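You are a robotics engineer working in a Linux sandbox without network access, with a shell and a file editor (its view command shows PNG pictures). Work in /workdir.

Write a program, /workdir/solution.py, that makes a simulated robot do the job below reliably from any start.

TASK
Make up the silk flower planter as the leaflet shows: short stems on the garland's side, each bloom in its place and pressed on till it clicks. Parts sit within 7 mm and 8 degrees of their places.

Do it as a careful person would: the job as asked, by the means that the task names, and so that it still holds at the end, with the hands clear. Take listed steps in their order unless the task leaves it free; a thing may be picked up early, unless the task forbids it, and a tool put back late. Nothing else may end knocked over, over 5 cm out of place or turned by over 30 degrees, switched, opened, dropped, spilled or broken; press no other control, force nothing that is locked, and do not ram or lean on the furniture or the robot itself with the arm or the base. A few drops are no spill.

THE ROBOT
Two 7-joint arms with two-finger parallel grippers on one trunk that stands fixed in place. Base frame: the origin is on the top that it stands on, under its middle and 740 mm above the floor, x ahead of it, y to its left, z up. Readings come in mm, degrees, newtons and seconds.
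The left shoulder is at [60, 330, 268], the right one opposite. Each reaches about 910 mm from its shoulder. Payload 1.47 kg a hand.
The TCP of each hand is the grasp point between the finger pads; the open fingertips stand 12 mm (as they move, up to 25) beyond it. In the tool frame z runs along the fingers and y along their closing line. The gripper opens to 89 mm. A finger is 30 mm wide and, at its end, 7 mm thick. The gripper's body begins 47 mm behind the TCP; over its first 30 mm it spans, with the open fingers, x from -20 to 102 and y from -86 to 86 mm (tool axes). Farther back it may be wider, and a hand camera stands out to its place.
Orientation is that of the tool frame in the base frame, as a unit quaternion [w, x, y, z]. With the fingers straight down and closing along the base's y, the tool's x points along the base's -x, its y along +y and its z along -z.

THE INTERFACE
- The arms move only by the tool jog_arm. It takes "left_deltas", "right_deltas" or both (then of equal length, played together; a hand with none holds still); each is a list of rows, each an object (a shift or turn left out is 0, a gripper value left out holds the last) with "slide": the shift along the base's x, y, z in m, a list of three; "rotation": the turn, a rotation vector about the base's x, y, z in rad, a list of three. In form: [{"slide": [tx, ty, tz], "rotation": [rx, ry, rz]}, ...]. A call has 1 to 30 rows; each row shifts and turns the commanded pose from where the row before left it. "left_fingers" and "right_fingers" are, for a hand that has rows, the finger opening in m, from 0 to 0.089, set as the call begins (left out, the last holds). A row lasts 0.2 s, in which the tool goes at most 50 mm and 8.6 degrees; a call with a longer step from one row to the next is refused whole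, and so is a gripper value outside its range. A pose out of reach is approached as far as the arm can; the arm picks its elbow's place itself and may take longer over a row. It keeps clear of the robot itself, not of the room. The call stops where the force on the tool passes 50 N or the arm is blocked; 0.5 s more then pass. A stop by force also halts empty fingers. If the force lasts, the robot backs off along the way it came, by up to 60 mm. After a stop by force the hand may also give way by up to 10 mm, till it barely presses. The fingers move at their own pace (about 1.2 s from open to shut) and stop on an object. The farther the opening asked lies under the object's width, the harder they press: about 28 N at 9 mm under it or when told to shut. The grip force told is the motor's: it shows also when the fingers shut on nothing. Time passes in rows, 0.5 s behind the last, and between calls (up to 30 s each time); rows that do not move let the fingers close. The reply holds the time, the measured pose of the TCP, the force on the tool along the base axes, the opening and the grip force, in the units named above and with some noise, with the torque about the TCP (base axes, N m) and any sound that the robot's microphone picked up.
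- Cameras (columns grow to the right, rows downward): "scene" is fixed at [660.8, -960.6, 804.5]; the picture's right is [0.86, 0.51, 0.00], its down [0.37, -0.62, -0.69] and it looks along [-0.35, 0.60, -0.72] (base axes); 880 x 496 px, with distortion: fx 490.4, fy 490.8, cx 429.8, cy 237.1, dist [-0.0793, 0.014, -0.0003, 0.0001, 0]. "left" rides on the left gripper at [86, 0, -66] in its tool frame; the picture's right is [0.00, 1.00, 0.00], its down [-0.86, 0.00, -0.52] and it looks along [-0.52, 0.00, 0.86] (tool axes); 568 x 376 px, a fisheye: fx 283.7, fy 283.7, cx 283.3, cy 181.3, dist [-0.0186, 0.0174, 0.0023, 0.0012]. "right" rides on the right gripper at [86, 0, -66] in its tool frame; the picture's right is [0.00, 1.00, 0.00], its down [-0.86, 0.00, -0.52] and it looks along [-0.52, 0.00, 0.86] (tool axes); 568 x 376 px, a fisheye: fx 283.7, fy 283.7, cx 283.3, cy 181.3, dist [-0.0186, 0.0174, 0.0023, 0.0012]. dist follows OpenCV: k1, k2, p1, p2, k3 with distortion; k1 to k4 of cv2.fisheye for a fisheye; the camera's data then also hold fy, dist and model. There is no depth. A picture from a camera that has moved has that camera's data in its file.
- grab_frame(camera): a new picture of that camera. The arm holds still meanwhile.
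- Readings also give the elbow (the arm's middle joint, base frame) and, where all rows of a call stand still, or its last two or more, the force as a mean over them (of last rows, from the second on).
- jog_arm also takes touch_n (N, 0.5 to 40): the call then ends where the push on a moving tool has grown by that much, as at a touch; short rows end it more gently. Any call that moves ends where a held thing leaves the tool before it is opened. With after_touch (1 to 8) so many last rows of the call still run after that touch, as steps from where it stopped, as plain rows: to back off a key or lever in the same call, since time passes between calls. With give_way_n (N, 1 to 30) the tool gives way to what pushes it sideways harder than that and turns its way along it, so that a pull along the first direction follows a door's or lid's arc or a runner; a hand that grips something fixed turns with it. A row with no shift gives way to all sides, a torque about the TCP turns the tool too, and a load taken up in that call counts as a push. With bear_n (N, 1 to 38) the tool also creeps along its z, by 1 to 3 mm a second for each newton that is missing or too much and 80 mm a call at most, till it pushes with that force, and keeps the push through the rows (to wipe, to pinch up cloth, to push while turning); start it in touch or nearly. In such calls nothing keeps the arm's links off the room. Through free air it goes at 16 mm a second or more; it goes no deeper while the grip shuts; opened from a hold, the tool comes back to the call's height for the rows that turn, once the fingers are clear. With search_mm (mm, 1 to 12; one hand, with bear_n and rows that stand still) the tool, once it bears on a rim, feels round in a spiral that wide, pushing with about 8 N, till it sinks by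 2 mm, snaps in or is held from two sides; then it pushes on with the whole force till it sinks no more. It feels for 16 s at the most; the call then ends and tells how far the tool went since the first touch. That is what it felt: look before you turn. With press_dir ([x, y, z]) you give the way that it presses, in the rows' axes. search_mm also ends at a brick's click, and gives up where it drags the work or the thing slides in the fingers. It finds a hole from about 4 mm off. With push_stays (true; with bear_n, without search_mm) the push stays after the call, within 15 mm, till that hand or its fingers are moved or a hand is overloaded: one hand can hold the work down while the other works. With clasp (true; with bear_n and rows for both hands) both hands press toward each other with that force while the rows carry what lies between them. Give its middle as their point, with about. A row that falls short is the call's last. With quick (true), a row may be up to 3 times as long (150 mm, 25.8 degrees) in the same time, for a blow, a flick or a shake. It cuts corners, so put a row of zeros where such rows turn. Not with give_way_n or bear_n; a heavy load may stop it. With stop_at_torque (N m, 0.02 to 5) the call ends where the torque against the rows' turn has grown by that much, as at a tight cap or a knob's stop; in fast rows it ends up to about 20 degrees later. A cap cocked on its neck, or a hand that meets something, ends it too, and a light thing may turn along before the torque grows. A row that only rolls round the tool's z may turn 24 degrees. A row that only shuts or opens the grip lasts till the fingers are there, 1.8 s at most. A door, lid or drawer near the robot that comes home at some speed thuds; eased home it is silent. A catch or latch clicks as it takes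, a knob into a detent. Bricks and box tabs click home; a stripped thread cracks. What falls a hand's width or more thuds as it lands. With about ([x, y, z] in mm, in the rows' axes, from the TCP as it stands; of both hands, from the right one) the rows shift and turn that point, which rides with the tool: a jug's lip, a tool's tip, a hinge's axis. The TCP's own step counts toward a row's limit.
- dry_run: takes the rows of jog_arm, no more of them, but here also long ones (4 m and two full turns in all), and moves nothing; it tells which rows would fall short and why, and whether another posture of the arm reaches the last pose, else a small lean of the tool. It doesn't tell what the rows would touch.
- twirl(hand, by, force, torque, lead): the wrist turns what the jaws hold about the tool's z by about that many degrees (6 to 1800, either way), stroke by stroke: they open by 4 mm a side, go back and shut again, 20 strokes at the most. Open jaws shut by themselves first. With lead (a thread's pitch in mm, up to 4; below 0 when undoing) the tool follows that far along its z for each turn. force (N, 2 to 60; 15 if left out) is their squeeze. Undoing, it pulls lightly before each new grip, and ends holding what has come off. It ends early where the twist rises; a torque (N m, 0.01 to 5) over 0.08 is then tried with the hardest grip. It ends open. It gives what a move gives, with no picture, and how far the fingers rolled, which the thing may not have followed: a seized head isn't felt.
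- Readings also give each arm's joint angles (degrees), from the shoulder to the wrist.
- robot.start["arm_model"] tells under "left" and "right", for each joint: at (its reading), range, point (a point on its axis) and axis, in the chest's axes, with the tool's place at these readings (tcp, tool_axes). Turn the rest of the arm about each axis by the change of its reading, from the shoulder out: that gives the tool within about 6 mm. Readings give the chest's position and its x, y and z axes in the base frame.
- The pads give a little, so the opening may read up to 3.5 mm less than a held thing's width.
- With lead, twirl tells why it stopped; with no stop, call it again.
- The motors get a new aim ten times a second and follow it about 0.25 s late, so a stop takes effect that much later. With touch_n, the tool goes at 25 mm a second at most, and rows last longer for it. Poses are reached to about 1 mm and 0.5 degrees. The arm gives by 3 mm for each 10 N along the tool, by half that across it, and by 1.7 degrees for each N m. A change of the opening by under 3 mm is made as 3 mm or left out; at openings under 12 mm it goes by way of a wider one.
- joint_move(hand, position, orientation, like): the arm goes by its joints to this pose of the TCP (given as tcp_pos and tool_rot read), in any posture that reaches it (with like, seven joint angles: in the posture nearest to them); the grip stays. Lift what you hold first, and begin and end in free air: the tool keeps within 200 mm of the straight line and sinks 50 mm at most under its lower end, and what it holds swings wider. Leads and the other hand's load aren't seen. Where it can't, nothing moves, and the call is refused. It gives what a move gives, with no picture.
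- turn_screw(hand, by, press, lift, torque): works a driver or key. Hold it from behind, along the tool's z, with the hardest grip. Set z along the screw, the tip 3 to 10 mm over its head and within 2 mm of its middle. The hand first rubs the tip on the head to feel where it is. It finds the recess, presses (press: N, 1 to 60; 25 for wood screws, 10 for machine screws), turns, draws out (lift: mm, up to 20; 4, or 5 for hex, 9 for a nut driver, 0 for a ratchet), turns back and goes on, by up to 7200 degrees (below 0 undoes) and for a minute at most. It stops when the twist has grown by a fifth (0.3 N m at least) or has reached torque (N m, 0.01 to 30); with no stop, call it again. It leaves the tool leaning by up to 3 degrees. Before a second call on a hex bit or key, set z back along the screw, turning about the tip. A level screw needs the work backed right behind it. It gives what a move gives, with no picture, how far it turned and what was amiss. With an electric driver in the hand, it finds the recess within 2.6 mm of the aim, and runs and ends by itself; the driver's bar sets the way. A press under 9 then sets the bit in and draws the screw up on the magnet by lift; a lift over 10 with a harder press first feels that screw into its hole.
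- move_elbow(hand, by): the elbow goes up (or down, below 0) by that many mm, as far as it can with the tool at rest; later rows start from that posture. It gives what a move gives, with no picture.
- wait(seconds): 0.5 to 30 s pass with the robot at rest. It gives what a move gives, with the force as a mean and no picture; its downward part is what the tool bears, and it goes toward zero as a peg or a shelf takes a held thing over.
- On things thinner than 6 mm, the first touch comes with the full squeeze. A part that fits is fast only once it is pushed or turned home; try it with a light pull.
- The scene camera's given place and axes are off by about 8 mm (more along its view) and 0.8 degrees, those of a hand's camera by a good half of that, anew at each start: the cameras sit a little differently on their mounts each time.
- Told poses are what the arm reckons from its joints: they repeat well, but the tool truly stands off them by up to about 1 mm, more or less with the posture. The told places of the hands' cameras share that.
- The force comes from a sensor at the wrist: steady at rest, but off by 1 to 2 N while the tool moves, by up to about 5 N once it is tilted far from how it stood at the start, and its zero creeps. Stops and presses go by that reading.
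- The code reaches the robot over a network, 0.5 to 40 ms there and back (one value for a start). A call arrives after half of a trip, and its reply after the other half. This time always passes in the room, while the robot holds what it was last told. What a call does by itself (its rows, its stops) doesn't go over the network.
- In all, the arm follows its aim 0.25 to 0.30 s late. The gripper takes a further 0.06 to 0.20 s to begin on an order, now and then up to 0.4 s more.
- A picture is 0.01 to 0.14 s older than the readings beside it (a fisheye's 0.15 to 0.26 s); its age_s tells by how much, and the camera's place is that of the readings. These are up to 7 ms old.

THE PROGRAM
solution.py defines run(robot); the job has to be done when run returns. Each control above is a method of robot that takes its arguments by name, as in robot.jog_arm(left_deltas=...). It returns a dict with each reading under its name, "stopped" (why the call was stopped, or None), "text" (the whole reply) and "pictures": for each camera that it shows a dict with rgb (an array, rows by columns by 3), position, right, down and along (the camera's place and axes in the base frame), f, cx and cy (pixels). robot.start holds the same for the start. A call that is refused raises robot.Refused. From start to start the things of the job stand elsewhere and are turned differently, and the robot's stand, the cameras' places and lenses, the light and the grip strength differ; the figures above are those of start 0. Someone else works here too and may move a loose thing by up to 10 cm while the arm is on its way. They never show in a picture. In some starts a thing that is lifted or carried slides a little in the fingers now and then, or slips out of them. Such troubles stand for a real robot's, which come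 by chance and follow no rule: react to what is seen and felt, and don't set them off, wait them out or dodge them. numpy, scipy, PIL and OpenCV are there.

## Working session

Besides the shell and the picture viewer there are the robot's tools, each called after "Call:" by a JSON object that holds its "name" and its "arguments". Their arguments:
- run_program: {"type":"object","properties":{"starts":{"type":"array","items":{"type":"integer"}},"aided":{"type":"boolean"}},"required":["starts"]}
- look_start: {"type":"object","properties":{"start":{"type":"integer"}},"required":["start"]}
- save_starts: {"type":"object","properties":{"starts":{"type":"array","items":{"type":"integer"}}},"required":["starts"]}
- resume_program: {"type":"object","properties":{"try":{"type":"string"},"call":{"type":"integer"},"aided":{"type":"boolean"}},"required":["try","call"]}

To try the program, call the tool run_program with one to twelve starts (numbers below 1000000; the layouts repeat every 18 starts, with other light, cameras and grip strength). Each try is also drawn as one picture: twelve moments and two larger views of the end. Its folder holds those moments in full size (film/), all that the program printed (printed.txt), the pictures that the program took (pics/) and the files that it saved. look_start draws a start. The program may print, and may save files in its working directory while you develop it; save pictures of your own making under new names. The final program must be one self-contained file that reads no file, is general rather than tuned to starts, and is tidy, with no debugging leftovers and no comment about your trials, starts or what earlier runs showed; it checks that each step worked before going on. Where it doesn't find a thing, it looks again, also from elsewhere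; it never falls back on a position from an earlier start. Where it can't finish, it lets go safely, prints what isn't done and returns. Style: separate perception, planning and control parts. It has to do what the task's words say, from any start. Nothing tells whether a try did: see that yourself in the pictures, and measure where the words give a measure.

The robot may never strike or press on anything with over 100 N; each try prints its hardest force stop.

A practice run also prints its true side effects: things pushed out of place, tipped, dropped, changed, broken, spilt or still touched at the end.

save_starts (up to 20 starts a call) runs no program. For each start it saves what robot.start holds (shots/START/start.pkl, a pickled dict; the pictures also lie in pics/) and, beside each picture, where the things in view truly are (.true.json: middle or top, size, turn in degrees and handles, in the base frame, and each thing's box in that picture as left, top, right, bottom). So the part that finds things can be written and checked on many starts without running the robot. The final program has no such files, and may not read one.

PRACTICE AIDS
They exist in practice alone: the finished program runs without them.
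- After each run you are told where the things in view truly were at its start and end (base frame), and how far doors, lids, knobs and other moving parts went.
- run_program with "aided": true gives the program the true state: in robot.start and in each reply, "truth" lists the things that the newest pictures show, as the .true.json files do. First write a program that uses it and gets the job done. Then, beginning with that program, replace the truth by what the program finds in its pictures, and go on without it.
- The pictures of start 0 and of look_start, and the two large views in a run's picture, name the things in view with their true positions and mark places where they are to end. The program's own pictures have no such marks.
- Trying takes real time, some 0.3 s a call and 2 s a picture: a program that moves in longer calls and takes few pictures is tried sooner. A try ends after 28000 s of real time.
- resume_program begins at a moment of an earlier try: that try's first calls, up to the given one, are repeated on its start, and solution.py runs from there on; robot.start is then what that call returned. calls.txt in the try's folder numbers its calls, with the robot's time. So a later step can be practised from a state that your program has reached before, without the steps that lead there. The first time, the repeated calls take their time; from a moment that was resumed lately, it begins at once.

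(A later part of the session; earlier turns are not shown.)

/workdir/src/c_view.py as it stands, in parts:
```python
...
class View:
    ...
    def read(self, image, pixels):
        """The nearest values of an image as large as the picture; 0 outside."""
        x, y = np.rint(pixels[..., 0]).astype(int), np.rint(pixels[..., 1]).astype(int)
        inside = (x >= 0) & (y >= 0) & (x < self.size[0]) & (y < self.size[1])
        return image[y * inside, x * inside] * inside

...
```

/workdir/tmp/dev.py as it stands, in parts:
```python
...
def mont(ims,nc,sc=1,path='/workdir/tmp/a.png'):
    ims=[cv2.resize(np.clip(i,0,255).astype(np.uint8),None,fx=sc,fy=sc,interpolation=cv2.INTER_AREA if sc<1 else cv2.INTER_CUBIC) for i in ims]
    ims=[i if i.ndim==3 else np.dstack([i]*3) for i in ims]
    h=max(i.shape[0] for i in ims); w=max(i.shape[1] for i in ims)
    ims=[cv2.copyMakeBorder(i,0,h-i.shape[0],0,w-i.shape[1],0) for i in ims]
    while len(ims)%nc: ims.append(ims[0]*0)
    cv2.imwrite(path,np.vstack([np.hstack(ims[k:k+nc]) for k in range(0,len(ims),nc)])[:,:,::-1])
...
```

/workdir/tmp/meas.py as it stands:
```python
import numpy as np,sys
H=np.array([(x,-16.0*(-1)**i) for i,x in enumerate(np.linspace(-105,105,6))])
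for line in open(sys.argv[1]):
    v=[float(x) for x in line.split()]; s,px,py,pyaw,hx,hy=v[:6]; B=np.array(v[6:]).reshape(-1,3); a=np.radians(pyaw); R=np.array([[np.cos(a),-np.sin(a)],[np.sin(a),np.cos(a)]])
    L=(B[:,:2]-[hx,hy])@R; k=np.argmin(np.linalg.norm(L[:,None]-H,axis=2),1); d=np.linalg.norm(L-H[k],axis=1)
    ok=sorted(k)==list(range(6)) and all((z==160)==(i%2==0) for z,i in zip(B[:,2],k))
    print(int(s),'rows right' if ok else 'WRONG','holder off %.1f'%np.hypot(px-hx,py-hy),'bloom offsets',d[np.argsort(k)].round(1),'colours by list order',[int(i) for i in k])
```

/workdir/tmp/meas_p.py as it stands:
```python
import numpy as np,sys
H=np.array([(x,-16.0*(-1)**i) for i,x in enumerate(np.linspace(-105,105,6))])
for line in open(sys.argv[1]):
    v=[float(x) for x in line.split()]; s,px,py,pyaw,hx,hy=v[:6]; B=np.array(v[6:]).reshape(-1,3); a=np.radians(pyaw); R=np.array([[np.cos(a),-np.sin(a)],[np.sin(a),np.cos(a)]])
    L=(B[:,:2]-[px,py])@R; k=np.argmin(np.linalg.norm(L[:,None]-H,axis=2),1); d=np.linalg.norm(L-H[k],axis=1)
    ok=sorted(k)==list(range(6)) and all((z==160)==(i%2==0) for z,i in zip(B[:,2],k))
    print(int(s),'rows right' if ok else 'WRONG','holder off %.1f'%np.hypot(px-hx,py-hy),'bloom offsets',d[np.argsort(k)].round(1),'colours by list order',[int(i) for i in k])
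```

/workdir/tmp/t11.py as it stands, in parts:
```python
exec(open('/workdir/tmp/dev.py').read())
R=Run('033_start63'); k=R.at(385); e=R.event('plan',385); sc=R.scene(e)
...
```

Call:
{"name": "run_program", "arguments": {"starts": [72,73,74,75,76,77,78,79,80,81,82,83]}}

```text
start 72: the program ran to its end; ended at 1125 s after 775 calls; force stops 0; side effects: none; picture: runs/035_start72/film.png
truly, at the start (base frame, mm): garland planter middle [323.0, -425.0, 26.0], turned -132.0 degrees; stem holder middle [441.0, -217.0, 31.0], turned 149.0 degrees; short stem middle [164.0, -197.0, 12.0], turned -41.0 degrees; long stem middle [217.0, 60.0, 11.0], turned -24.0 degrees; short stem middle [182.0, -128.0, 66.0], turned -45.0 degrees; long stem middle [61.0, -202.0, 11.0], turned -40.0 degrees; short stem middle [269.0, -274.0, 12.0], turned -155.0 degrees; long stem middle [311.0, -34.0, 11.0], turned -87.0 degrees; silk bloom middle [551.0, -592.0, 20.0], turned -121.0 degrees; silk bloom middle [494.0, -547.0, 20.0], turned 102.0 degrees; silk bloom middle [702.0, -412.0, 20.0], turned -176.0 degrees; silk bloom middle [631.0, -378.0, 20.0], turned -142.0 degrees; silk bloom middle [531.0, -377.0, 30.0], turned -38.0 degrees; silk bloom middle [663.0, -575.0, 20.0], turned -35.0 degrees; planter leaflet middle [550.0, -11.0, 133.0], turned -45.0 degrees; stem block middle [202.0, -103.0, 18.0], turned -45.0 degrees
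truly, at the end (base frame, mm): garland planter middle [323.0, -425.0, 26.0], turned -132.0 degrees; stem holder middle [323.0, -426.0, 39.0], turned 48.0 degrees; short stem middle [382.0, -342.0, 87.0], turned -71.0 degrees; long stem middle [316.0, -450.0, 115.0], turned 150.0 degrees; short stem middle [329.0, -398.0, 87.0], turned 10.0 degrees; long stem middle [260.0, -514.0, 115.0], turned 174.0 degrees; short stem middle [269.0, -466.0, 87.0], turned -76.0 degrees; long stem middle [374.0, -391.0, 115.0], turned -170.0 degrees; silk bloom middle [268.0, -462.0, 160.0], turned -23.0 degrees; silk bloom middle [265.0, -514.0, 215.0], turned -72.0 degrees; silk bloom middle [325.0, -399.0, 160.0], turned -43.0 degrees; silk bloom middle [320.0, -452.0, 215.0], turned 78.0 degrees; silk bloom middle [381.0, -338.0, 160.0], turned -16.0 degrees; silk bloom middle [381.0, -392.0, 215.0], turned -154.0 degrees
Trouble: the right arm was stopped: stopped in row 1 (right hand): the held thing left the tool; the commanded pose is now the measured one.
Trouble: the right arm was stopped on its way: stopped (right hand): the held thing left the tool; the commanded pose is now the measured one.
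The planter is made up.

start 73: the program ran to its end; ended at 872 s after 609 calls; force stops 0; side effects: none; picture: runs/035_start73/film.png
truly, at the start (base frame, mm): garland planter middle [322.0, -246.0, 26.0], turned -46.0 degrees; stem holder middle [411.0, -211.0, 31.0], turned -45.0 degrees; short stem middle [396.0, -51.0, 12.0], turned 151.0 degrees; long stem middle [311.0, -36.0, 11.0], turned 70.0 degrees; short stem middle [147.0, -93.0, 66.0], turned -45.0 degrees; long stem middle [138.0, -214.0, 11.0], turned -75.0 degrees; short stem middle [231.0, 16.0, 12.0], turned 129.0 degrees; long stem middle [296.0, 173.0, 14.0], turned -173.0 degrees; silk bloom middle [332.0, -389.0, 20.0], turned -20.0 degrees; silk bloom middle [621.0, -345.0, 20.0], turned -51.0 degrees; silk bloom middle [627.0, -542.0, 20.0], turned 14.0 degrees; silk bloom middle [497.0, -399.0, 30.0], turned -70.0 degrees; silk bloom middle [290.0, -327.0, 20.0], turned -129.0 degrees; silk bloom middle [441.0, -503.0, 20.0], turned -175.0 degrees; planter leaflet middle [549.0, 12.0, 133.0], turned -47.0 degrees; bloom board middle [545.0, -449.0, 12.0], turned -44.0 degrees
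truly, at the end (base frame, mm): garland planter middle [323.0, -246.0, 26.0], turned -45.0 degrees; stem holder middle [323.0, -246.0, 39.0], turned -45.0 degrees; short stem middle [356.0, -297.0, 87.0], turned 83.0 degrees; long stem middle [405.0, -309.0, 115.0], turned 178.0 degrees; short stem middle [242.0, -184.0, 87.0], turned -30.0 degrees; long stem middle [290.0, -194.0, 115.0], turned -117.0 degrees; short stem middle [298.0, -237.0, 87.0], turned 82.0 degrees; long stem middle [351.0, -246.0, 115.0], turned 90.0 degrees; silk bloom middle [237.0, -182.0, 160.0], turned -153.0 degrees; silk bloom middle [412.0, -310.0, 215.0], turned -92.0 degrees; silk bloom middle [298.0, -242.0, 160.0], turned -7.0 degrees; silk bloom middle [353.0, -252.0, 215.0], turned -82.0 degrees; silk bloom middle [353.0, -302.0, 160.0], turned -180.0 degrees; silk bloom middle [294.0, -190.0, 215.0], turned -150.0 degrees
The planter is made up.

start 74: the program ran to its end; ended at 962 s after 654 calls; force stops 0; side effects: none; picture: runs/035_start74/film.png
truly, at the start (base frame, mm): garland planter middle [325.0, -326.0, 26.0], turned -128.0 degrees; stem holder middle [426.0, -141.0, 31.0], turned 141.0 degrees; short stem middle [297.0, 9.0, 12.0], turned 7.0 degrees; long stem middle [183.0, -39.0, 94.0], turned -45.0 degrees; short stem middle [105.0, -199.0, 12.0], turned 105.0 degrees; long stem middle [287.0, -103.0, 8.0], turned -150.0 degrees; short stem middle [119.0, 38.0, 12.0], turned 101.0 degrees; long stem middle [199.0, -258.0, 11.0], turned 44.0 degrees; silk bloom middle [757.0, -438.0, 20.0], turned 102.0 degrees; silk bloom middle [492.0, -349.0, 20.0], turned 169.0 degrees; silk bloom middle [549.0, -590.0, 20.0], turned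 58.0 degrees; silk bloom middle [631.0, -369.0, 20.0], turned 58.0 degrees; silk bloom middle [375.0, -433.0, 20.0], turned 174.0 degrees; silk bloom middle [601.0, -470.0, 30.0], turned -27.0 degrees; planter leaflet middle [612.0, -86.0, 133.0], turned -48.0 degrees; stem block middle [202.0, -103.0, 18.0], turned -45.0 degrees
truly, at the end (base frame, mm): garland planter middle [326.0, -327.0, 26.0], turned -128.0 degrees; stem holder middle [324.0, -327.0, 39.0], turned 52.0 degrees; short stem middle [327.0, -305.0, 87.0], turned -66.0 degrees; long stem middle [320.0, -355.0, 115.0], turned -152.0 degrees; short stem middle [377.0, -239.0, 87.0], turned -68.0 degrees; long stem middle [271.0, -423.0, 115.0], turned -143.0 degrees; short stem middle [272.0, -372.0, 87.0], turned -100.0 degrees; long stem middle [372.0, -289.0, 115.0], turned -171.0 degrees; silk bloom middle [375.0, -234.0, 160.0], turned -30.0 degrees; silk bloom middle [277.0, -421.0, 215.0], turned 148.0 degrees; silk bloom middle [325.0, -301.0, 160.0], turned 108.0 degrees; silk bloom middle [324.0, -353.0, 215.0], turned -47.0 degrees; silk bloom middle [273.0, -367.0, 160.0], turned -74.0 degrees; silk bloom middle [378.0, -291.0, 215.0], turned -85.0 degrees
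The planter is made up.

start 75: the program ran to its end; ended at 932 s after 641 calls; force stops 0; side effects: none; picture: runs/035_start75/film.png
truly, at the start (base frame, mm): garland planter middle [352.0, 277.0, 26.0], turned -136.0 degrees; stem holder middle [417.0, 191.0, 31.0], turned -135.0 degrees; short stem middle [723.0, 430.0, 12.0], turned -51.0 degrees; long stem middle [734.0, 297.0, 8.0], turned -93.0 degrees; short stem middle [577.0, 343.0, 12.0], turned -163.0 degrees; long stem middle [381.0, 486.0, 11.0], turned -19.0 degrees; short stem middle [447.0, 540.0, 12.0], turned 22.0 degrees; long stem middle [259.0, 384.0, 11.0], turned 8.0 degrees; silk bloom middle [169.0, 182.0, 20.0], turned -69.0 degrees; silk bloom middle [272.0, -26.0, 20.0], turned 175.0 degrees; silk bloom middle [301.0, 65.0, 20.0], turned -59.0 degrees; silk bloom middle [42.0, 109.0, 20.0], turned -81.0 degrees; silk bloom middle [462.0, 115.0, 20.0], turned 135.0 degrees; silk bloom middle [183.0, -90.0, 20.0], turned 159.0 degrees; stem block middle [534.0, 435.0, 18.0], turned -135.0 degrees; planter leaflet middle [598.0, 35.0, 133.0], turned -137.0 degrees
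truly, at the end (base frame, mm): garland planter middle [352.0, 277.0, 26.0], turned -136.0 degrees; stem holder middle [352.0, 276.0, 39.0], turned -136.0 degrees; short stem middle [413.0, 357.0, 87.0], turned -145.0 degrees; long stem middle [287.0, 196.0, 115.0], turned 82.0 degrees; short stem middle [295.0, 240.0, 87.0], turned -80.0 degrees; long stem middle [345.0, 253.0, 115.0], turned 148.0 degrees; short stem middle [357.0, 298.0, 87.0], turned -78.0 degrees; long stem middle [403.0, 308.0, 115.0], turned 179.0 degrees; silk bloom middle [295.0, 244.0, 160.0], turned 111.0 degrees; silk bloom middle [408.0, 308.0, 215.0], turned -126.0 degrees; silk bloom middle [356.0, 302.0, 160.0], turned 84.0 degrees; silk bloom middle [352.0, 252.0, 215.0], turned -89.0 degrees; silk bloom middle [416.0, 360.0, 160.0], turned 180.0 degrees; silk bloom middle [286.0, 192.0, 215.0], turned -156.0 degrees
The planter is made up.

start 76: the program ran to its end; ended at 991 s after 658 calls; force stops 0; side effects: none; picture: runs/035_start76/film.png
truly, at the start (base frame, mm): garland planter middle [351.0, 265.0, 26.0], turned -133.0 degrees; stem holder middle [422.0, 156.0, 31.0], turned 32.0 degrees; short stem middle [205.0, 343.0, 12.0], turned 63.0 degrees; long stem middle [711.0, 435.0, 11.0], turned -148.0 degrees; short stem middle [606.0, 312.0, 12.0], turned -37.0 degrees; long stem middle [339.0, 489.0, 11.0], turned 54.0 degrees; short stem middle [487.0, 526.0, 12.0], turned 54.0 degrees; long stem middle [784.0, 345.0, 8.0], turned 50.0 degrees; silk bloom middle [169.0, 12.0, 30.0], turned 16.0 degrees; silk bloom middle [175.0, 181.0, 20.0], turned 167.0 degrees; silk bloom middle [238.0, -38.0, 20.0], turned -88.0 degrees; silk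 bloom middle [90.0, -46.0, 20.0], turned -105.0 degrees; silk bloom middle [297.0, 24.0, 20.0], turned 6.0 degrees; silk bloom middle [102.0, 141.0, 20.0], turned 69.0 degrees; planter leaflet middle [543.0, 13.0, 133.0], turned -134.0 degrees; stem block middle [534.0, 435.0, 18.0], turned -135.0 degrees
truly, at the end (base frame, mm): garland planter middle [352.0, 265.0, 26.0], turned -133.0 degrees; stem holder middle [350.0, 264.0, 39.0], turned 47.0 degrees; short stem middle [296.0, 224.0, 87.0], turned -77.0 degrees; long stem middle [343.0, 240.0, 115.0], turned 144.0 degrees; short stem middle [354.0, 286.0, 87.0], turned -78.0 degrees; long stem middle [400.0, 302.0, 115.0], turned 163.0 degrees; short stem middle [408.0, 348.0, 87.0], turned -102.0 degrees; long stem middle [286.0, 173.0, 115.0], turned -140.0 degrees; silk bloom middle [409.0, 352.0, 160.0], turned -132.0 degrees; silk bloom middle [404.0, 300.0, 215.0], turned -110.0 degrees; silk bloom middle [353.0, 291.0, 160.0], turned 114.0 degrees; silk bloom middle [347.0, 238.0, 215.0], turned -144.0 degrees; silk bloom middle [295.0, 228.0, 160.0], turned 91.0 degrees; silk bloom middle [290.0, 176.0, 215.0], turned 90.0 degrees
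The planter is made up.

start 77: the program ran to its end; ended at 1034 s after 681 calls; force stops 0; side effects: none; picture: runs/035_start77/film.png
truly, at the start (base frame, mm): garland planter middle [339.0, 269.0, 26.0], turned -135.0 degrees; stem holder middle [496.0, 221.0, 31.0], turned -142.0 degrees; short stem middle [365.0, 587.0, 12.0], turned -12.0 degrees; long stem middle [630.0, 420.0, 11.0], turned 49.0 degrees; short stem middle [620.0, 348.0, 12.0], turned 14.0 degrees; long stem middle [262.0, 378.0, 11.0], turned -135.0 degrees; short stem middle [411.0, 448.0, 12.0], turned -71.0 degrees; long stem middle [510.0, 365.0, 94.0], turned -135.0 degrees; silk bloom middle [194.0, -70.0, 20.0], turned 178.0 degrees; silk bloom middle [242.0, 68.0, 20.0], turned -71.0 degrees; silk bloom middle [378.0, 104.0, 20.0], turned -48.0 degrees; silk bloom middle [183.0, 359.0, 20.0], turned -97.0 degrees; silk bloom middle [81.0, -43.0, 20.0], turned -62.0 degrees; silk bloom middle [82.0, 137.0, 17.0], turned -149.0 degrees; planter leaflet middle [638.0, 58.0, 133.0], turned -125.0 degrees; stem block middle [534.0, 435.0, 18.0], turned -135.0 degrees
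truly, at the end (base frame, mm): garland planter middle [337.0, 268.0, 26.0], turned -135.0 degrees; stem holder middle [338.0, 267.0, 39.0], turned -135.0 degrees; short stem middle [283.0, 229.0, 87.0], turned -79.0 degrees; long stem middle [391.0, 302.0, 115.0], turned 156.0 degrees; short stem middle [342.0, 290.0, 87.0], turned -79.0 degrees; long stem middle [271.0, 182.0, 115.0], turned 168.0 degrees; short stem middle [399.0, 348.0, 87.0], turned -102.0 degrees; long stem middle [334.0, 245.0, 115.0], turned 100.0 degrees; silk bloom middle [281.0, 234.0, 160.0], turned -105.0 degrees; silk bloom middle [398.0, 299.0, 215.0], turned -25.0 degrees; silk bloom middle [340.0, 296.0, 160.0], turned 91.0 degrees; silk bloom middle [335.0, 240.0, 215.0], turned -144.0 degrees; silk bloom middle [400.0, 352.0, 160.0], turned 68.0 degrees; silk bloom middle [276.0, 181.0, 215.0], turned -150.0 degrees
The planter is made up.

start 78: the program ran to its end; ended at 1343 s after 856 calls; force stops 0; side effects: none; picture: runs/035_start78/film.png
truly, at the start (base frame, mm): garland planter middle [380.0, -290.0, 26.0], turned -45.0 degrees; stem holder middle [445.0, -233.0, 31.0], turned -43.0 degrees; short stem middle [92.0, -223.0, 12.0], turned -27.0 degrees; long stem middle [384.0, -37.0, 11.0], turned -50.0 degrees; short stem middle [206.0, -352.0, 12.0], turned 162.0 degrees; long stem middle [570.0, -189.0, 8.0], turned 82.0 degrees; short stem middle [335.0, -422.0, 12.0], turned -121.0 degrees; long stem middle [334.0, 68.0, 11.0], turned 32.0 degrees; silk bloom middle [724.0, -484.0, 20.0], turned 125.0 degrees; silk bloom middle [561.0, -383.0, 30.0], turned 163.0 degrees; silk bloom middle [652.0, -577.0, 20.0], turned -100.0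 degrees; silk bloom middle [447.0, -512.0, 20.0], turned -30.0 degrees; silk bloom middle [499.0, -564.0, 20.0], turned 171.0 degrees; silk bloom middle [567.0, -627.0, 20.0], turned -72.0 degrees; planter leaflet middle [666.0, -73.0, 133.0], turned -38.0 degrees; stem block middle [202.0, -103.0, 18.0], turned -45.0 degrees
truly, at the end (base frame, mm): garland planter middle [381.0, -290.0, 26.0], turned -45.0 degrees; stem holder middle [381.0, -291.0, 39.0], turned -45.0 degrees; short stem middle [355.0, -283.0, 87.0], turned 97.0 degrees; long stem middle [464.0, -353.0, 115.0], turned 166.0 degrees; short stem middle [297.0, -231.0, 87.0], turned -69.0 degrees; long stem middle [403.0, -292.0, 115.0], turned 150.0 degrees; short stem middle [411.0, -344.0, 87.0], turned 149.0 degrees; long stem middle [351.0, -237.0, 115.0], turned -35.0 degrees; silk bloom middle [296.0, -225.0, 160.0], turned 51.0 degrees; silk bloom middle [348.0, -234.0, 215.0], turned 140.0 degrees; silk bloom middle [355.0, -287.0, 160.0], turned 147.0 degrees; silk bloom middle [407.0, -294.0, 215.0], turned 15.0 degrees; silk bloom middle [415.0, -346.0, 160.0], turned 62.0 degrees; silk bloom middle [471.0, -355.0, 215.0], turned -152.0 degrees
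Trouble: the right arm was stopped: stopped in row 1 (right hand): the held thing left the tool; the commanded pose is now the measured one.
Trouble: the right arm was stopped on its way: stopped (right hand): the held thing left the tool; the commanded pose is now the measured one.
Trouble: the purple bloom is no longer where it was seen.
The planter is made up.

start 79: the program ran to its end; ended at 1058 s after 722 calls; force stops 0; side effects: none; picture: runs/035_start79/film.png
truly, at the start (base frame, mm): garland planter middle [339.0, 269.0, 26.0], turned -135.0 degrees; stem holder middle [381.0, 45.0, 31.0], turned -132.0 degrees; short stem middle [393.0, 519.0, 12.0], turned -85.0 degrees; long stem middle [466.0, 232.0, 11.0], turned 43.0 degrees; short stem middle [676.0, 281.0, 12.0], turned -69.0 degrees; long stem middle [404.0, 197.0, 11.0], turned 51.0 degrees; short stem middle [293.0, 370.0, 12.0], turned -146.0 degrees; long stem middle [472.0, 569.0, 11.0], turned 59.0 degrees; silk bloom middle [80.0, 158.0, 20.0], turned 125.0 degrees; silk bloom middle [211.0, 128.0, 30.0], turned -156.0 degrees; silk bloom middle [45.0, 86.0, 20.0], turned -74.0 degrees; silk bloom middle [164.0, 223.0, 20.0], turned -49.0 degrees; silk bloom middle [247.0, 287.0, 20.0], turned 76.0 degrees; silk bloom middle [148.0, -79.0, 20.0], turned -141.0 degrees; planter leaflet middle [634.0, 45.0, 133.0], turned -141.0 degrees; stem block middle [534.0, 435.0, 18.0], turned -135.0 degrees
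truly, at the end (base frame, mm): garland planter middle [340.0, 268.0, 26.0], turned -135.0 degrees; stem holder middle [339.0, 267.0, 39.0], turned -135.0 degrees; short stem middle [344.0, 289.0, 87.0], turned -82.0 degrees; long stem middle [273.0, 183.0, 115.0], turned 147.0 degrees; short stem middle [402.0, 348.0, 87.0], turned -86.0 degrees; long stem middle [337.0, 247.0, 114.0], turned 85.0 degrees; short stem middle [287.0, 235.0, 87.0], turned 7.0 degrees; long stem middle [392.0, 299.0, 115.0], turned -174.0 degrees; silk bloom middle [402.0, 352.0, 160.0], turned -108.0 degrees; silk bloom middle [278.0, 179.0, 215.0], turned -133.0 degrees; silk bloom middle [343.0, 294.0, 160.0], turned 55.0 degrees; silk bloom middle [338.0, 244.0, 215.0], turned 49.0 degrees; silk bloom middle [282.0, 234.0, 160.0], turned 88.0 degrees; silk bloom middle [399.0, 299.0, 215.0], turned -88.0 degrees
Trouble: the short stem is no longer where it was seen.
The planter is made up.

start 80: the program ran to its end; ended at 929 s after 623 calls; force stops 0; side effects: none; picture: runs/035_start80/film.png
truly, at the start (base frame, mm): garland planter middle [368.0, -297.0, 26.0], turned -45.0 degrees; stem holder middle [448.0, -250.0, 31.0], turned 135.0 degrees; short stem middle [289.0, 4.0, 12.0], turned 16.0 degrees; long stem middle [195.0, 83.0, 11.0], turned -1.0 degrees; short stem middle [360.0, -75.0, 12.0], turned -45.0 degrees; long stem middle [248.0, -349.0, 8.0], turned -72.0 degrees; short stem middle [106.0, -223.0, 12.0], turned -63.0 degrees; long stem middle [518.0, -173.0, 11.0], turned -23.0 degrees; silk bloom middle [549.0, -602.0, 20.0], turned 162.0 degrees; silk bloom middle [491.0, -437.0, 30.0], turned 139.0 degrees; silk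 bloom middle [623.0, -530.0, 30.0], turned -148.0 degrees; silk bloom middle [327.0, -402.0, 17.0], turned 56.0 degrees; silk bloom middle [652.0, -392.0, 20.0], turned 142.0 degrees; silk bloom middle [619.0, -289.0, 20.0], turned -30.0 degrees; planter leaflet middle [573.0, 0.0, 133.0], turned -46.0 degrees; stem block middle [202.0, -103.0, 18.0], turned -45.0 degrees
truly, at the end (base frame, mm): garland planter middle [365.0, -299.0, 26.0], turned -46.0 degrees; stem holder middle [365.0, -299.0, 39.0], turned 135.0 degrees; short stem middle [398.0, -351.0, 87.0], turned 79.0 degrees; long stem middle [387.0, -304.0, 115.0], turned -157.0 degrees; short stem middle [340.0, -291.0, 87.0], turned 84.0 degrees; long stem middle [328.0, -240.0, 115.0], turned 134.0 degrees; short stem middle [279.0, -240.0, 87.0], turned -97.0 degrees; long stem middle [448.0, -362.0, 115.0], turned 170.0 degrees; silk bloom middle [280.0, -233.0, 160.0], turned 19.0 degrees; silk bloom middle [331.0, -243.0, 215.0], turned 165.0 degrees; silk bloom middle [339.0, -295.0, 160.0], turned 38.0 degrees; silk bloom middle [391.0, -303.0, 215.0], turned -15.0 degrees; silk bloom middle [395.0, -356.0, 160.0], turned -96.0 degrees; silk bloom middle [455.0, -363.0, 215.0], turned 23.0 degrees
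The planter is made up.

start 81: the program ran to its end; ended at 1329 s after 844 calls; force stops 0; side effects: none; picture: runs/035_start81/film.png
truly, at the start (base frame, mm): garland planter middle [278.0, -348.0, 26.0], turned 68.0 degrees; stem holder middle [475.0, -244.0, 31.0], turned -43.0 degrees; short stem middle [115.0, -69.0, 66.0], turned -43.0 degrees; long stem middle [133.0, 89.0, 11.0], turned 4.0 degrees; short stem middle [141.0, -208.0, 12.0], turned -65.0 degrees; long stem middle [298.0, 39.0, 8.0], turned -117.0 degrees; short stem middle [205.0, -154.0, 66.0], turned -43.0 degrees; long stem middle [342.0, 20.0, 11.0], turned -144.0 degrees; silk bloom middle [636.0, -368.0, 20.0], turned 147.0 degrees; silk bloom middle [393.0, -444.0, 20.0], turned -118.0 degrees; silk bloom middle [513.0, -463.0, 30.0], turned -88.0 degrees; silk bloom middle [509.0, -594.0, 20.0], turned 7.0 degrees; silk bloom middle [697.0, -493.0, 20.0], turned -160.0 degrees; silk bloom middle [670.0, -584.0, 20.0], turned -106.0 degrees; planter leaflet middle [622.0, -35.0, 133.0], turned -49.0 degrees; bloom board middle [582.0, -502.0, 12.0], turned -50.0 degrees
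truly, at the end (base frame, mm): garland planter middle [277.0, -350.0, 26.0], turned 68.0 degrees; stem holder middle [277.0, -349.0, 39.0], turned -112.0 degrees; short stem middle [315.0, -301.0, 87.0], turned -94.0 degrees; long stem middle [298.0, -247.0, 115.0], turned -150.0 degrees; short stem middle [280.0, -376.0, 87.0], turned -167.0 degrees; long stem middle [237.0, -405.0, 115.0], turned -142.0 degrees; short stem middle [251.0, -457.0, 87.0], turned -123.0 degrees; long stem middle [267.0, -327.0, 115.0], turned -124.0 degrees; silk bloom middle [254.0, -455.0, 160.0], turned 172.0 degrees; silk bloom middle [304.0, -243.0, 215.0], turned -103.0 degrees; silk bloom middle [285.0, -377.0, 160.0], turned -122.0 degrees; silk bloom middle [270.0, -323.0, 215.0], turned -9.0 degrees; silk bloom middle [316.0, -297.0, 160.0], turned 95.0 degrees; silk bloom middle [243.0, -403.0, 215.0], turned 121.0 degrees
Trouble: the holder sticks 23 mm above its place.
Trouble: the right arm was stopped on its way: stopped (right hand): the held thing left the tool; the commanded pose is now the measured one.
The planter is made up.

start 82: the program ran to its end; ended at 1163 s after 784 calls; force stops 0; side effects: none; picture: runs/035_start82/film.png
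truly, at the start (base frame, mm): garland planter middle [339.0, 269.0, 26.0], turned -135.0 degrees; stem holder middle [417.0, 191.0, 31.0], turned -135.0 degrees; short stem middle [316.0, 448.0, 12.0], turned 91.0 degrees; long stem middle [597.0, 453.0, 94.0], turned -135.0 degrees; short stem middle [705.0, 389.0, 9.0], turned -16.0 degrees; long stem middle [539.0, 329.0, 8.0], turned -84.0 degrees; short stem middle [481.0, 593.0, 12.0], turned -94.0 degrees; long stem middle [441.0, 108.0, 11.0], turned 19.0 degrees; silk bloom middle [184.0, 59.0, 30.0], turned -7.0 degrees; silk bloom middle [330.0, 35.0, 20.0], turned -175.0 degrees; silk bloom middle [88.0, 163.0, 20.0], turned 173.0 degrees; silk bloom middle [262.0, 334.0, 20.0], turned -32.0 degrees; silk bloom middle [239.0, -16.0, 20.0], turned 128.0 degrees; silk bloom middle [97.0, 1.0, 30.0], turned 150.0 degrees; stem block middle [534.0, 435.0, 18.0], turned -135.0 degrees; planter leaflet middle [643.0, 68.0, 133.0], turned -134.0 degrees
truly, at the end (base frame, mm): garland planter middle [341.0, 268.0, 26.0], turned -135.0 degrees; stem holder middle [339.0, 268.0, 39.0], turned -135.0 degrees; short stem middle [403.0, 348.0, 87.0], turned -80.0 degrees; long stem middle [337.0, 244.0, 115.0], turned 82.0 degrees; short stem middle [279.0, 233.0, 87.0], turned -157.0 degrees; long stem middle [273.0, 180.0, 115.0], turned -166.0 degrees; short stem middle [343.0, 290.0, 87.0], turned -79.0 degrees; long stem middle [391.0, 301.0, 115.0], turned 178.0 degrees; silk bloom middle [402.0, 353.0, 160.0], turned 114.0 degrees; silk bloom middle [279.0, 180.0, 215.0], turned -160.0 degrees; silk bloom middle [342.0, 297.0, 160.0], turned -159.0 degrees; silk bloom middle [336.0, 238.0, 215.0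], turned -127.0 degrees; silk bloom middle [283.0, 234.0, 160.0], turned -153.0 degrees; silk bloom middle [396.0, 301.0, 215.0], turned 169.0 degrees
Trouble: the purple bloom does not go in.
Trouble: the left arm was stopped on its way: stopped (left hand): the held thing left the tool; the commanded pose is now the measured one.
The planter is made up.

start 83: the program ran to its end; ended at 977 s after 657 calls; force stops 0; side effects: none; picture: runs/035_start83/film.png
truly, at the start (base frame, mm): garland planter middle [393.0, -293.0, 26.0], turned -46.0 degrees; stem holder middle [451.0, -214.0, 31.0], turned -41.0 degrees; short stem middle [91.0, -205.0, 12.0], turned -75.0 degrees; long stem middle [187.0, 34.0, 11.0], turned -173.0 degrees; short stem middle [384.0, -32.0, 12.0], turned 54.0 degrees; long stem middle [234.0, -313.0, 11.0], turned -28.0 degrees; short stem middle [226.0, -172.0, 66.0], turned -45.0 degrees; long stem middle [253.0, -43.0, 11.0], turned 126.0 degrees; silk bloom middle [579.0, -624.0, 20.0], turned 15.0 degrees; silk bloom middle [580.0, -380.0, 20.0], turned 95.0 degrees; silk bloom middle [390.0, -465.0, 20.0], turned 87.0 degrees; silk bloom middle [292.0, -403.0, 20.0], turned 168.0 degrees; silk bloom middle [677.0, -412.0, 20.0], turned 81.0 degrees; silk bloom middle [648.0, -544.0, 20.0], turned -123.0 degrees; planter leaflet middle [605.0, -36.0, 133.0], turned -45.0 degrees; bloom board middle [569.0, -470.0, 12.0], turned -45.0 degrees
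truly, at the end (base frame, mm): garland planter middle [394.0, -292.0, 26.0], turned -46.0 degrees; stem holder middle [395.0, -292.0, 39.0], turned -46.0 degrees; short stem middle [311.0, -231.0, 87.0], turned -82.0 degrees; long stem middle [359.0, -237.0, 115.0], turned -163.0 degrees; short stem middle [427.0, -345.0, 87.0], turned 67.0 degrees; long stem middle [474.0, -357.0, 115.0], turned 175.0 degrees; short stem middle [365.0, -284.0, 87.0], turned 129.0 degrees; long stem middle [416.0, -299.0, 115.0], turned -151.0 degrees; silk bloom middle [310.0, -227.0, 160.0], turned -90.0 degrees; silk bloom middle [478.0, -357.0, 215.0], turned 49.0 degrees; silk bloom middle [368.0, -288.0, 160.0], turned -26.0 degrees; silk bloom middle [420.0, -296.0, 215.0], turned -123.0 degrees; silk bloom middle [424.0, -350.0, 160.0], turned -159.0 degrees; silk bloom middle [363.0, -236.0, 215.0], turned -50.0 degrees
The planter is made up.
```

```bash
cd /workdir && cat > tmp/m035.txt <<'E'
72 323 -425 -132 323 -426 268 -462 160 265 -514 215 325 -399 160 320 -452 215 381 -338 160 381 -392 215
73 323 -246 -45 323 -246 237 -182 160 412 -310 215 298 -242 160 353 -252 215 353 -302 160 294 -190 215
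74 326 -327 -128 324 -327 375 -234 160 277 -421 215 325 -301 160 324 -353 215 273 -367 160 378 -291 215
75 352 277 -136 352 276 295 244 160 408 308 215 356 302 160 352 252 215 416 360 160 286 192 215
76 352 265 -133 350 264 409 352 160 404 300 215 353 291 160 347 238 215 295 228 160 290 176 215
77 337 268 -135 338 267 281 234 160 398 299 215 340 296 160 335 240 215 400 352 160 276 181 215
78 381 -290 -45 381 -291 296 -225 160 348 -234 215 355 -287 160 407 -294 215 415 -346 160 471 -355 215
79 340 268 -135 339 267 402 352 160 278 179 215 343 294 160 338 244 215 282 234 160 399 299 215
80 365 -299 -46 365 -299 280 -233 160 331 -243 215 339 -295 160 391 -303 215 395 -356 160 455 -363 215
81 277 -350 68 277 -349 254 -455 160 304 -243 215 285 -377 160 270 -323 215 316 -297 160 243 -403 215
82 341 268 -135 339 268 402 353 160 279 180 215 342 297 160 336 238 215 283 234 160 396 301 215
83 394 -292 -46 395 -292 310 -227 160 478 -357 215 368 -288 160 420 -296 215 424 -350 160 363 -236 215
E
python3 tmp/meas.py tmp/m035.txt; python3 tmp/meas_p.py tmp/m035.txt; ls runs/035_start81 runs/035_start81/pics | head -30; for f in runs/03[23]_start*/log.txt runs/025*/log.txt; do echo $f $(grep TROUBLE $f | grep -v "no free way" | sed -E 's/.*\[ *([0-9]+) .*TROUBLE (.{0,75}).*/\1:\2 ;/' | tr '\n' ' '); done | grep ';' | cut -c1-400
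```

```text
72 rows right holder off 1.0 bloom offsets [0.8 4.5 0.7 0.9 1.  0.8] colours by list order [4, 5, 2, 3, 0, 1]
73 rows right holder off 0.0 bloom offsets [1.2 4.2 1.3 4.6 3.2 3.6] colours by list order [0, 5, 2, 3, 4, 1]
74 rows right holder off 2.0 bloom offsets [1.1 4.6 0.8 0.5 0.4 5.2] colours by list order [0, 5, 2, 3, 4, 1]
75 rows right holder off 1.0 bloom offsets [0.6 0.5 0.1 4.5 0.6 1.6] colours by list order [4, 1, 2, 3, 0, 5]
76 rows right holder off 2.2 bloom offsets [1.  1.1 0.8 0.5 0.9 0.3] colours by list order [0, 1, 2, 3, 4, 5]
77 rows right holder off 1.4 bloom offsets [1.1 4.3 3.2 1.  1.2 1. ] colours by list order [4, 1, 2, 3, 0, 5]
78 rows right holder off 1.0 bloom offsets [3.1 1.2 0.5 0.6 1.2 4.6] colours by list order [0, 1, 2, 3, 4, 5]
79 rows right holder off 1.4 bloom offsets [0.6 4.3 1.  4.1 1.2 3.1] colours by list order [0, 5, 2, 3, 4, 1]
80 rows right holder off 0.0 bloom offsets [1.7 1.8 0.1 0.1 2.3 5.6] colours by list order [0, 1, 2, 3, 4, 5]
81 rows right holder off 1.0 bloom offsets [3.  4.7 2.7 0.5 0.7 3.6] colours by list order [0, 5, 2, 3, 4, 1]
82 rows right holder off 2.0 bloom offsets [0.6 1.2 2.9 3.9 0.8 3.8] colours by list order [0, 5, 2, 3, 4, 1]
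83 rows right holder off 1.0 bloom offsets [0.8 0.5 0.9 1.1 3.6 1.6] colours by list order [0, 5, 2, 3, 4, 1]
72 rows right holder off 1.0 bloom offsets [1.8 5.  0.4 1.1 1.3 0.5] colours by list order [4, 5, 2, 3, 0, 1]
73 rows right holder off 0.0 bloom offsets [1.2 4.2 1.3 4.6 3.2 3.6] colours by list order [0, 5, 2, 3, 4, 1]
74 rows right holder off 2.0 bloom offsets [3.1 3.8 1.4 1.7 1.6 3.3] colours by list order [0, 5, 2, 3, 4, 1]
75 rows right holder off 1.0 bloom offsets [1.5 1.3 1.1 4.1 0.9 1.7] colours by list order [4, 1, 2, 3, 0, 5]
76 rows right holder off 2.2 bloom offsets [3.  2.7 1.6 2.5 3.  2.5] colours by list order [0, 1, 2, 3, 4, 5]
77 rows right holder off 1.4 bloom offsets [1.6 5.6 1.9 2.4 0.8 2.4] colours by list order [4, 1, 2, 3, 0, 5]
78 rows right holder off 1.0 bloom offsets [2.1 0.3 0.6 0.5 0.8 4.9] colours by list order [0, 1, 2, 3, 4, 5]
79 rows right holder off 1.4 bloom offsets [1.8 3.9 0.6 2.7 2.3 3.6] colours by list order [0, 5, 2, 3, 4, 1]
80 rows right holder off 0.0 bloom offsets [1.7 1.8 0.1 0.1 2.3 5.6] colours by list order [0, 1, 2, 3, 4, 5]
81 rows right holder off 1.0 bloom offsets [2.2 4.5 1.8 1.5 0.8 4.4] colours by list order [0, 5, 2, 3, 4, 1]
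82 rows right holder off 2.0 bloom offsets [2.  0.9 3.8 4.1 2.3 2.6] colours by list order [0, 5, 2, 3, 4, 1]
83 rows right holder off 1.0 bloom offsets [0.7 1.3 0.1 0.1 2.7 0.7] colours by list order [0, 5, 2, 3, 4, 1]
runs/035_start81:
calls.txt
film
film.png
pics
printed.txt
solution.py

runs/035_start81/pics:
000_left.json
000_left.png
000_right.json
000_right.png
000_scene.json
000_scene.png
002_scene.json
002_scene.png
009_right.json
009_right.png
015_right.json
015_right.png
019_right.json
019_right.png
023_right.json
023_right.png
027_right.json
027_right.png
031_right.json
031_right.png
036_right.json
runs/032_start48/log.txt 347:the short stem is no longer where it was seen ['advance', 'pick', 'study', ; 443:the fingers closed to 33 mm on the red bloom ['advance', 'pick', 'grip'] ;
runs/032_start49/log.txt 389:the red bloom is no longer where it was seen ['run', 'advance', 'pick', 'co ;
runs/032_start51/log.txt 371:the fingers came to a stop 23 mm short of the red bloom ['advance', 'pick', ;
runs/032_start52/log.txt 75:the left arm was stopped: stopped in row 3 (left hand): the held thing left ; 223:the left arm was stopped: stopped in row 2 (left hand): the held thing left ;
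runs/032_start54/log.txt 92:the holder sticks 14 mm above its place ['run', 'run', 'advance', 'seat_hol ; 187:the holder is not made out from close by ['pick', 'study', 'restudy'] ; 492:the holder's holes are not where they were seen ['run', 'advance', 'plant_s ;
runs/032_start56/log.txt 614:the yellow bloom can't be brought to its place as it is held ['run', 'run', ;
runs/032_start57/log.txt 173:the left arm was stopped: stopped in row 2 (left hand): the held thing left ;
runs/032_start58/log.txt 492:the white bloom does not click ['run', 'run', 'advance', 'press_bloom', 'pr ;
runs/033_start62/log.txt 564:the purple bloom is no longer where it was seen ['run', 'advance', 'pick', ;
runs/033_start63/log.txt 426:the short stem sticks 11 mm above its place ['run', 'run', 'advance', 'plan ; 433:the right arm was stopped on its way: stopped (right hand): the held thing ; 618:the fingers closed to 32 mm on the red bloom ['advance', 'pick', 'grip'] ;
runs/033_start64/log.txt 307:the left arm was stopped: stopped in row 2 (left hand): the held thing left ;
runs/033_start67/log.txt 347:the fingers closed to 0 mm on the short stem ['advance', 'pick', 'grip'] ;
runs/033_start70/log.txt 402:the red bloom does not click ['run', 'run', 'advance', 'press_bloom', 'pres ;
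runs/033_start71/log.txt 224:the short stem is no longer where it was seen ['run', 'advance', 'pick', 'c ;
runs/025_start36/log.txt 206:the long stem is no longer where it was seen ['run', 'advance', 'pick', 'co ; 264:the fingers closed to 0 mm on the long stem ['advance', 'pick', 'grip'] ; 326:the long stem is no longer where it was seen ['run', 'advance', 'pick', 'co ; 380:the long stem is no longer where it was seen ['run', 'advance', 'pick', 'co ; 438:the fingers closed to 0 mm on the long stem ['a
runs/025_start38/log.txt 623:the yellow bloom is no longer where it was seen ['run', 'advance', 'pick', ;
runs/025_start40/log.txt 80:the left arm was stopped on its way: stopped (left hand): the held thing le ; 245:not found: planter, white ['_run_code', '<module>', 'run', 'run', 'survey'] ; 352:no way is found to bring the holder to its place ['run', 'run', 'advance', ; 503:not found: planter ['_run_code', '<module>', 'run', 'run', 'survey'] ; 544:no way is found to bring the holder to its place ['r
runs/025_start42/log.txt 296:the left hand came to a stop 4 mm from its aim ['pick', 'travel', '<genexpr ; 437:the right arm was stopped: stopped in row 2 (right hand): the held thing le ; 498:the fingers came to a stop 17 mm short of the short stem ['advance', 'pick' ; 684:the red bloom is no longer where it was seen ['run', 'advance', 'pick', 'co ;
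runs/025_start43/log.txt 108:the garland is not seen on either side ['run', 'run', 'advance', 'find_garl ; 468:the fingers closed to 34 mm on the white bloom ['advance', 'pick', 'grip'] ; 507:no way is found to bring the white bloom to its place ['run', 'run', 'advan ; 545:no way is found to bring the white bloom to its place ['run', 'run', 'advan ; 582:no way is found to bring the white bloom to 
runs/025_start44/log.txt 76:the right arm was stopped: stopped in row 2 (right hand): the held thing le ; 153:the holder sticks 5 mm above its place ['run', 'run', 'advance', 'seat_hold ; 462:no way is found to bring the short stem to its place ['run', 'run', 'advanc ;
runs/025_start45/log.txt 363:the short stem is no longer where it was seen ['run', 'advance', 'pick', 'c ;
runs/025_start46/log.txt 466:the red bloom is no longer where it was seen ['run', 'advance', 'pick', 'co ; 703:the right hand came to a stop 25 mm from its aim ['bring', 'travel', '<gene ;
runs/025_start47/log.txt 71:the fingers came to a stop 9 mm short of the holder ['advance', 'pick', 'gr ; 381:no way is found to bring the short stem to its place ['run', 'run', 'advanc ; 528:the short stem does not go in ['run', 'advance', 'plant_stem', 'probe'] ; 736:no way is found to bring the white bloom to its place ['run', 'run', 'advan ;
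```

View /workdir/runs/035_start81/film.png

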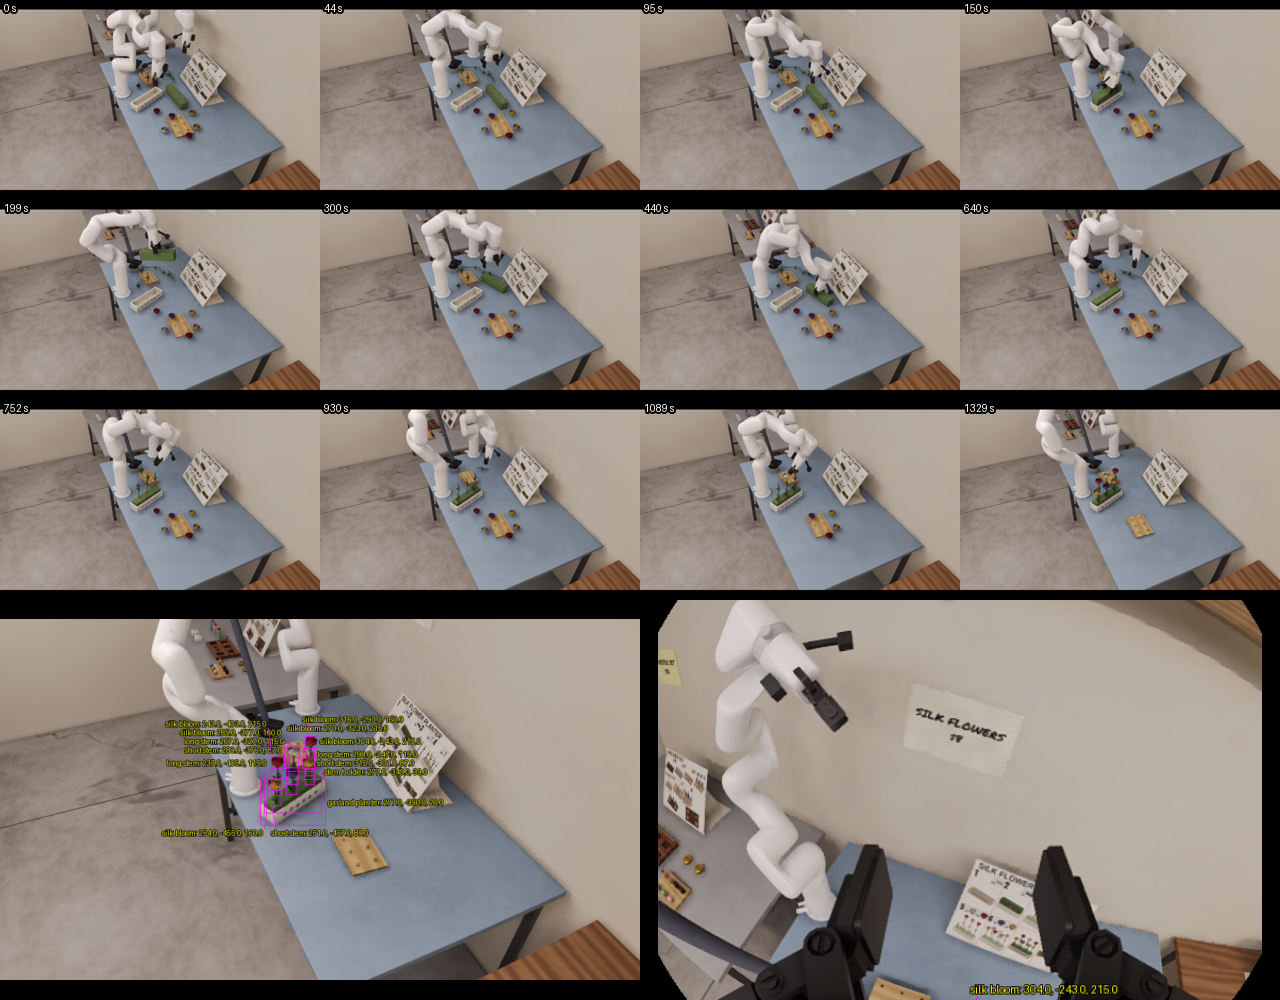

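```bash
cd /workdir && sed -n '66,112p' runs/035_start81/calls.txt | tr '\n' ';' | cut -c1-1500; echo; ls runs/035_start81/pics/*.png | sed -n 16,30p | xargs -n1 basename | tr '\n' ' '; echo; awk '{ if ($4=="jog_arm") n++; else { if (n>14) print NR, n; n=0 } }' runs/035_start82/calls.txt; ls runs/035_start82/pics/*.png | xargs -n1 basename | tail -50 | tr '\n' ' '
```

```text
66 109.1 s joint_move;67 110.2 s wait;68 110.2 s grab_frame;69 112.5 s jog_arm;70 114.5 s joint_move;71 115.6 s wait;72 115.6 s grab_frame;73 119.7 s jog_arm;74 121.3 s jog_arm;75 124.6 s jog_arm;76 127.8 s jog_arm;77 129.4 s joint_move;78 130.8 s joint_move;79 131.9 s wait;80 131.9 s grab_frame;81 134.6 s joint_move;82 135.6 s wait;83 135.6 s grab_frame;84 138.0 s joint_move;85 141.2 s jog_arm;86 142.2 s wait;87 142.3 s grab_frame;88 143.6 s jog_arm;89 145.6 s jog_arm;90 147.9 s jog_arm;91 149.0 s jog_arm;92 149.8 s jog_arm;93 151.4 s jog_arm;94 152.6 s jog_arm;95 154.2 s jog_arm;96 158.8 s jog_arm;97 159.8 s wait;98 159.8 s grab_frame;99 161.6 s joint_move;100 162.7 s wait;101 162.7 s grab_frame;102 165.1 s joint_move;103 167.4 s joint_move;104 168.4 s wait;105 168.5 s grab_frame;106 170.3 s joint_move;107 171.3 s wait;108 171.3 s grab_frame;109 173.1 s joint_move;110 174.8 s joint_move;111 175.8 s wait;112 175.9 s grab_frame;

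058_right.png 062_right.png 067_right.png 071_right.png 075_right.png 078_right.png 083_right.png 088_right.png 098_right.png 102_right.png 107_right.png 120_scene.png 123_right.png 128_right.png 131_right.png 
618 46
722 18
773 19
488_left.png 491_left.png 495_left.png 512_left.png 516_left.png 521_left.png 528_left.png 531_left.png 535_left.png 551_left.png 554_left.png 558_left.png 567_left.png 571_left.png 576_left.png 596_left.png 599_left.png 603_left.png 614_left.png 618_left.png 624_left.png 673_scene.png 677_left.png 681_scene.png 684_left.png 687_left.png 691_left.png 694_left.png 697_left.png 702_left.png 707_left.png 711_left.png 715_left.png 719_left.png 725_left.png 728_left.png 732_left.png 736_left.png 740_left.png 748_left.png 752_left.png 759_left.png 783_right.png 786_right.png 790_right.png 800_right.png 805_right.png 810_right.png 835_left.png 840_left.png 
```

```bash
cd /workdir && python3 - <<'E'
exec(open('tmp/dev.py').read())
f=[('81',n+'_right') for n in ('083','088','098','102','107','123')]+[('82',n+'_left') for n in ('603','614','618','624','677','684')]
ims=[]
for r,n in f:
    im=cv2.imread(f'runs/035_start{r}/pics/{n}.png')[:,:,::-1].astype(float); im*=min(2.2,235/np.percentile(im,98)); im=np.clip(im,0,255).astype(np.uint8).copy()
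    cv2.putText(im,r+' '+n,(200,20),0,0.6,(255,0,255),2); ims.append(im)
mont(ims,3,1)
E
```

```text
(no output)
```

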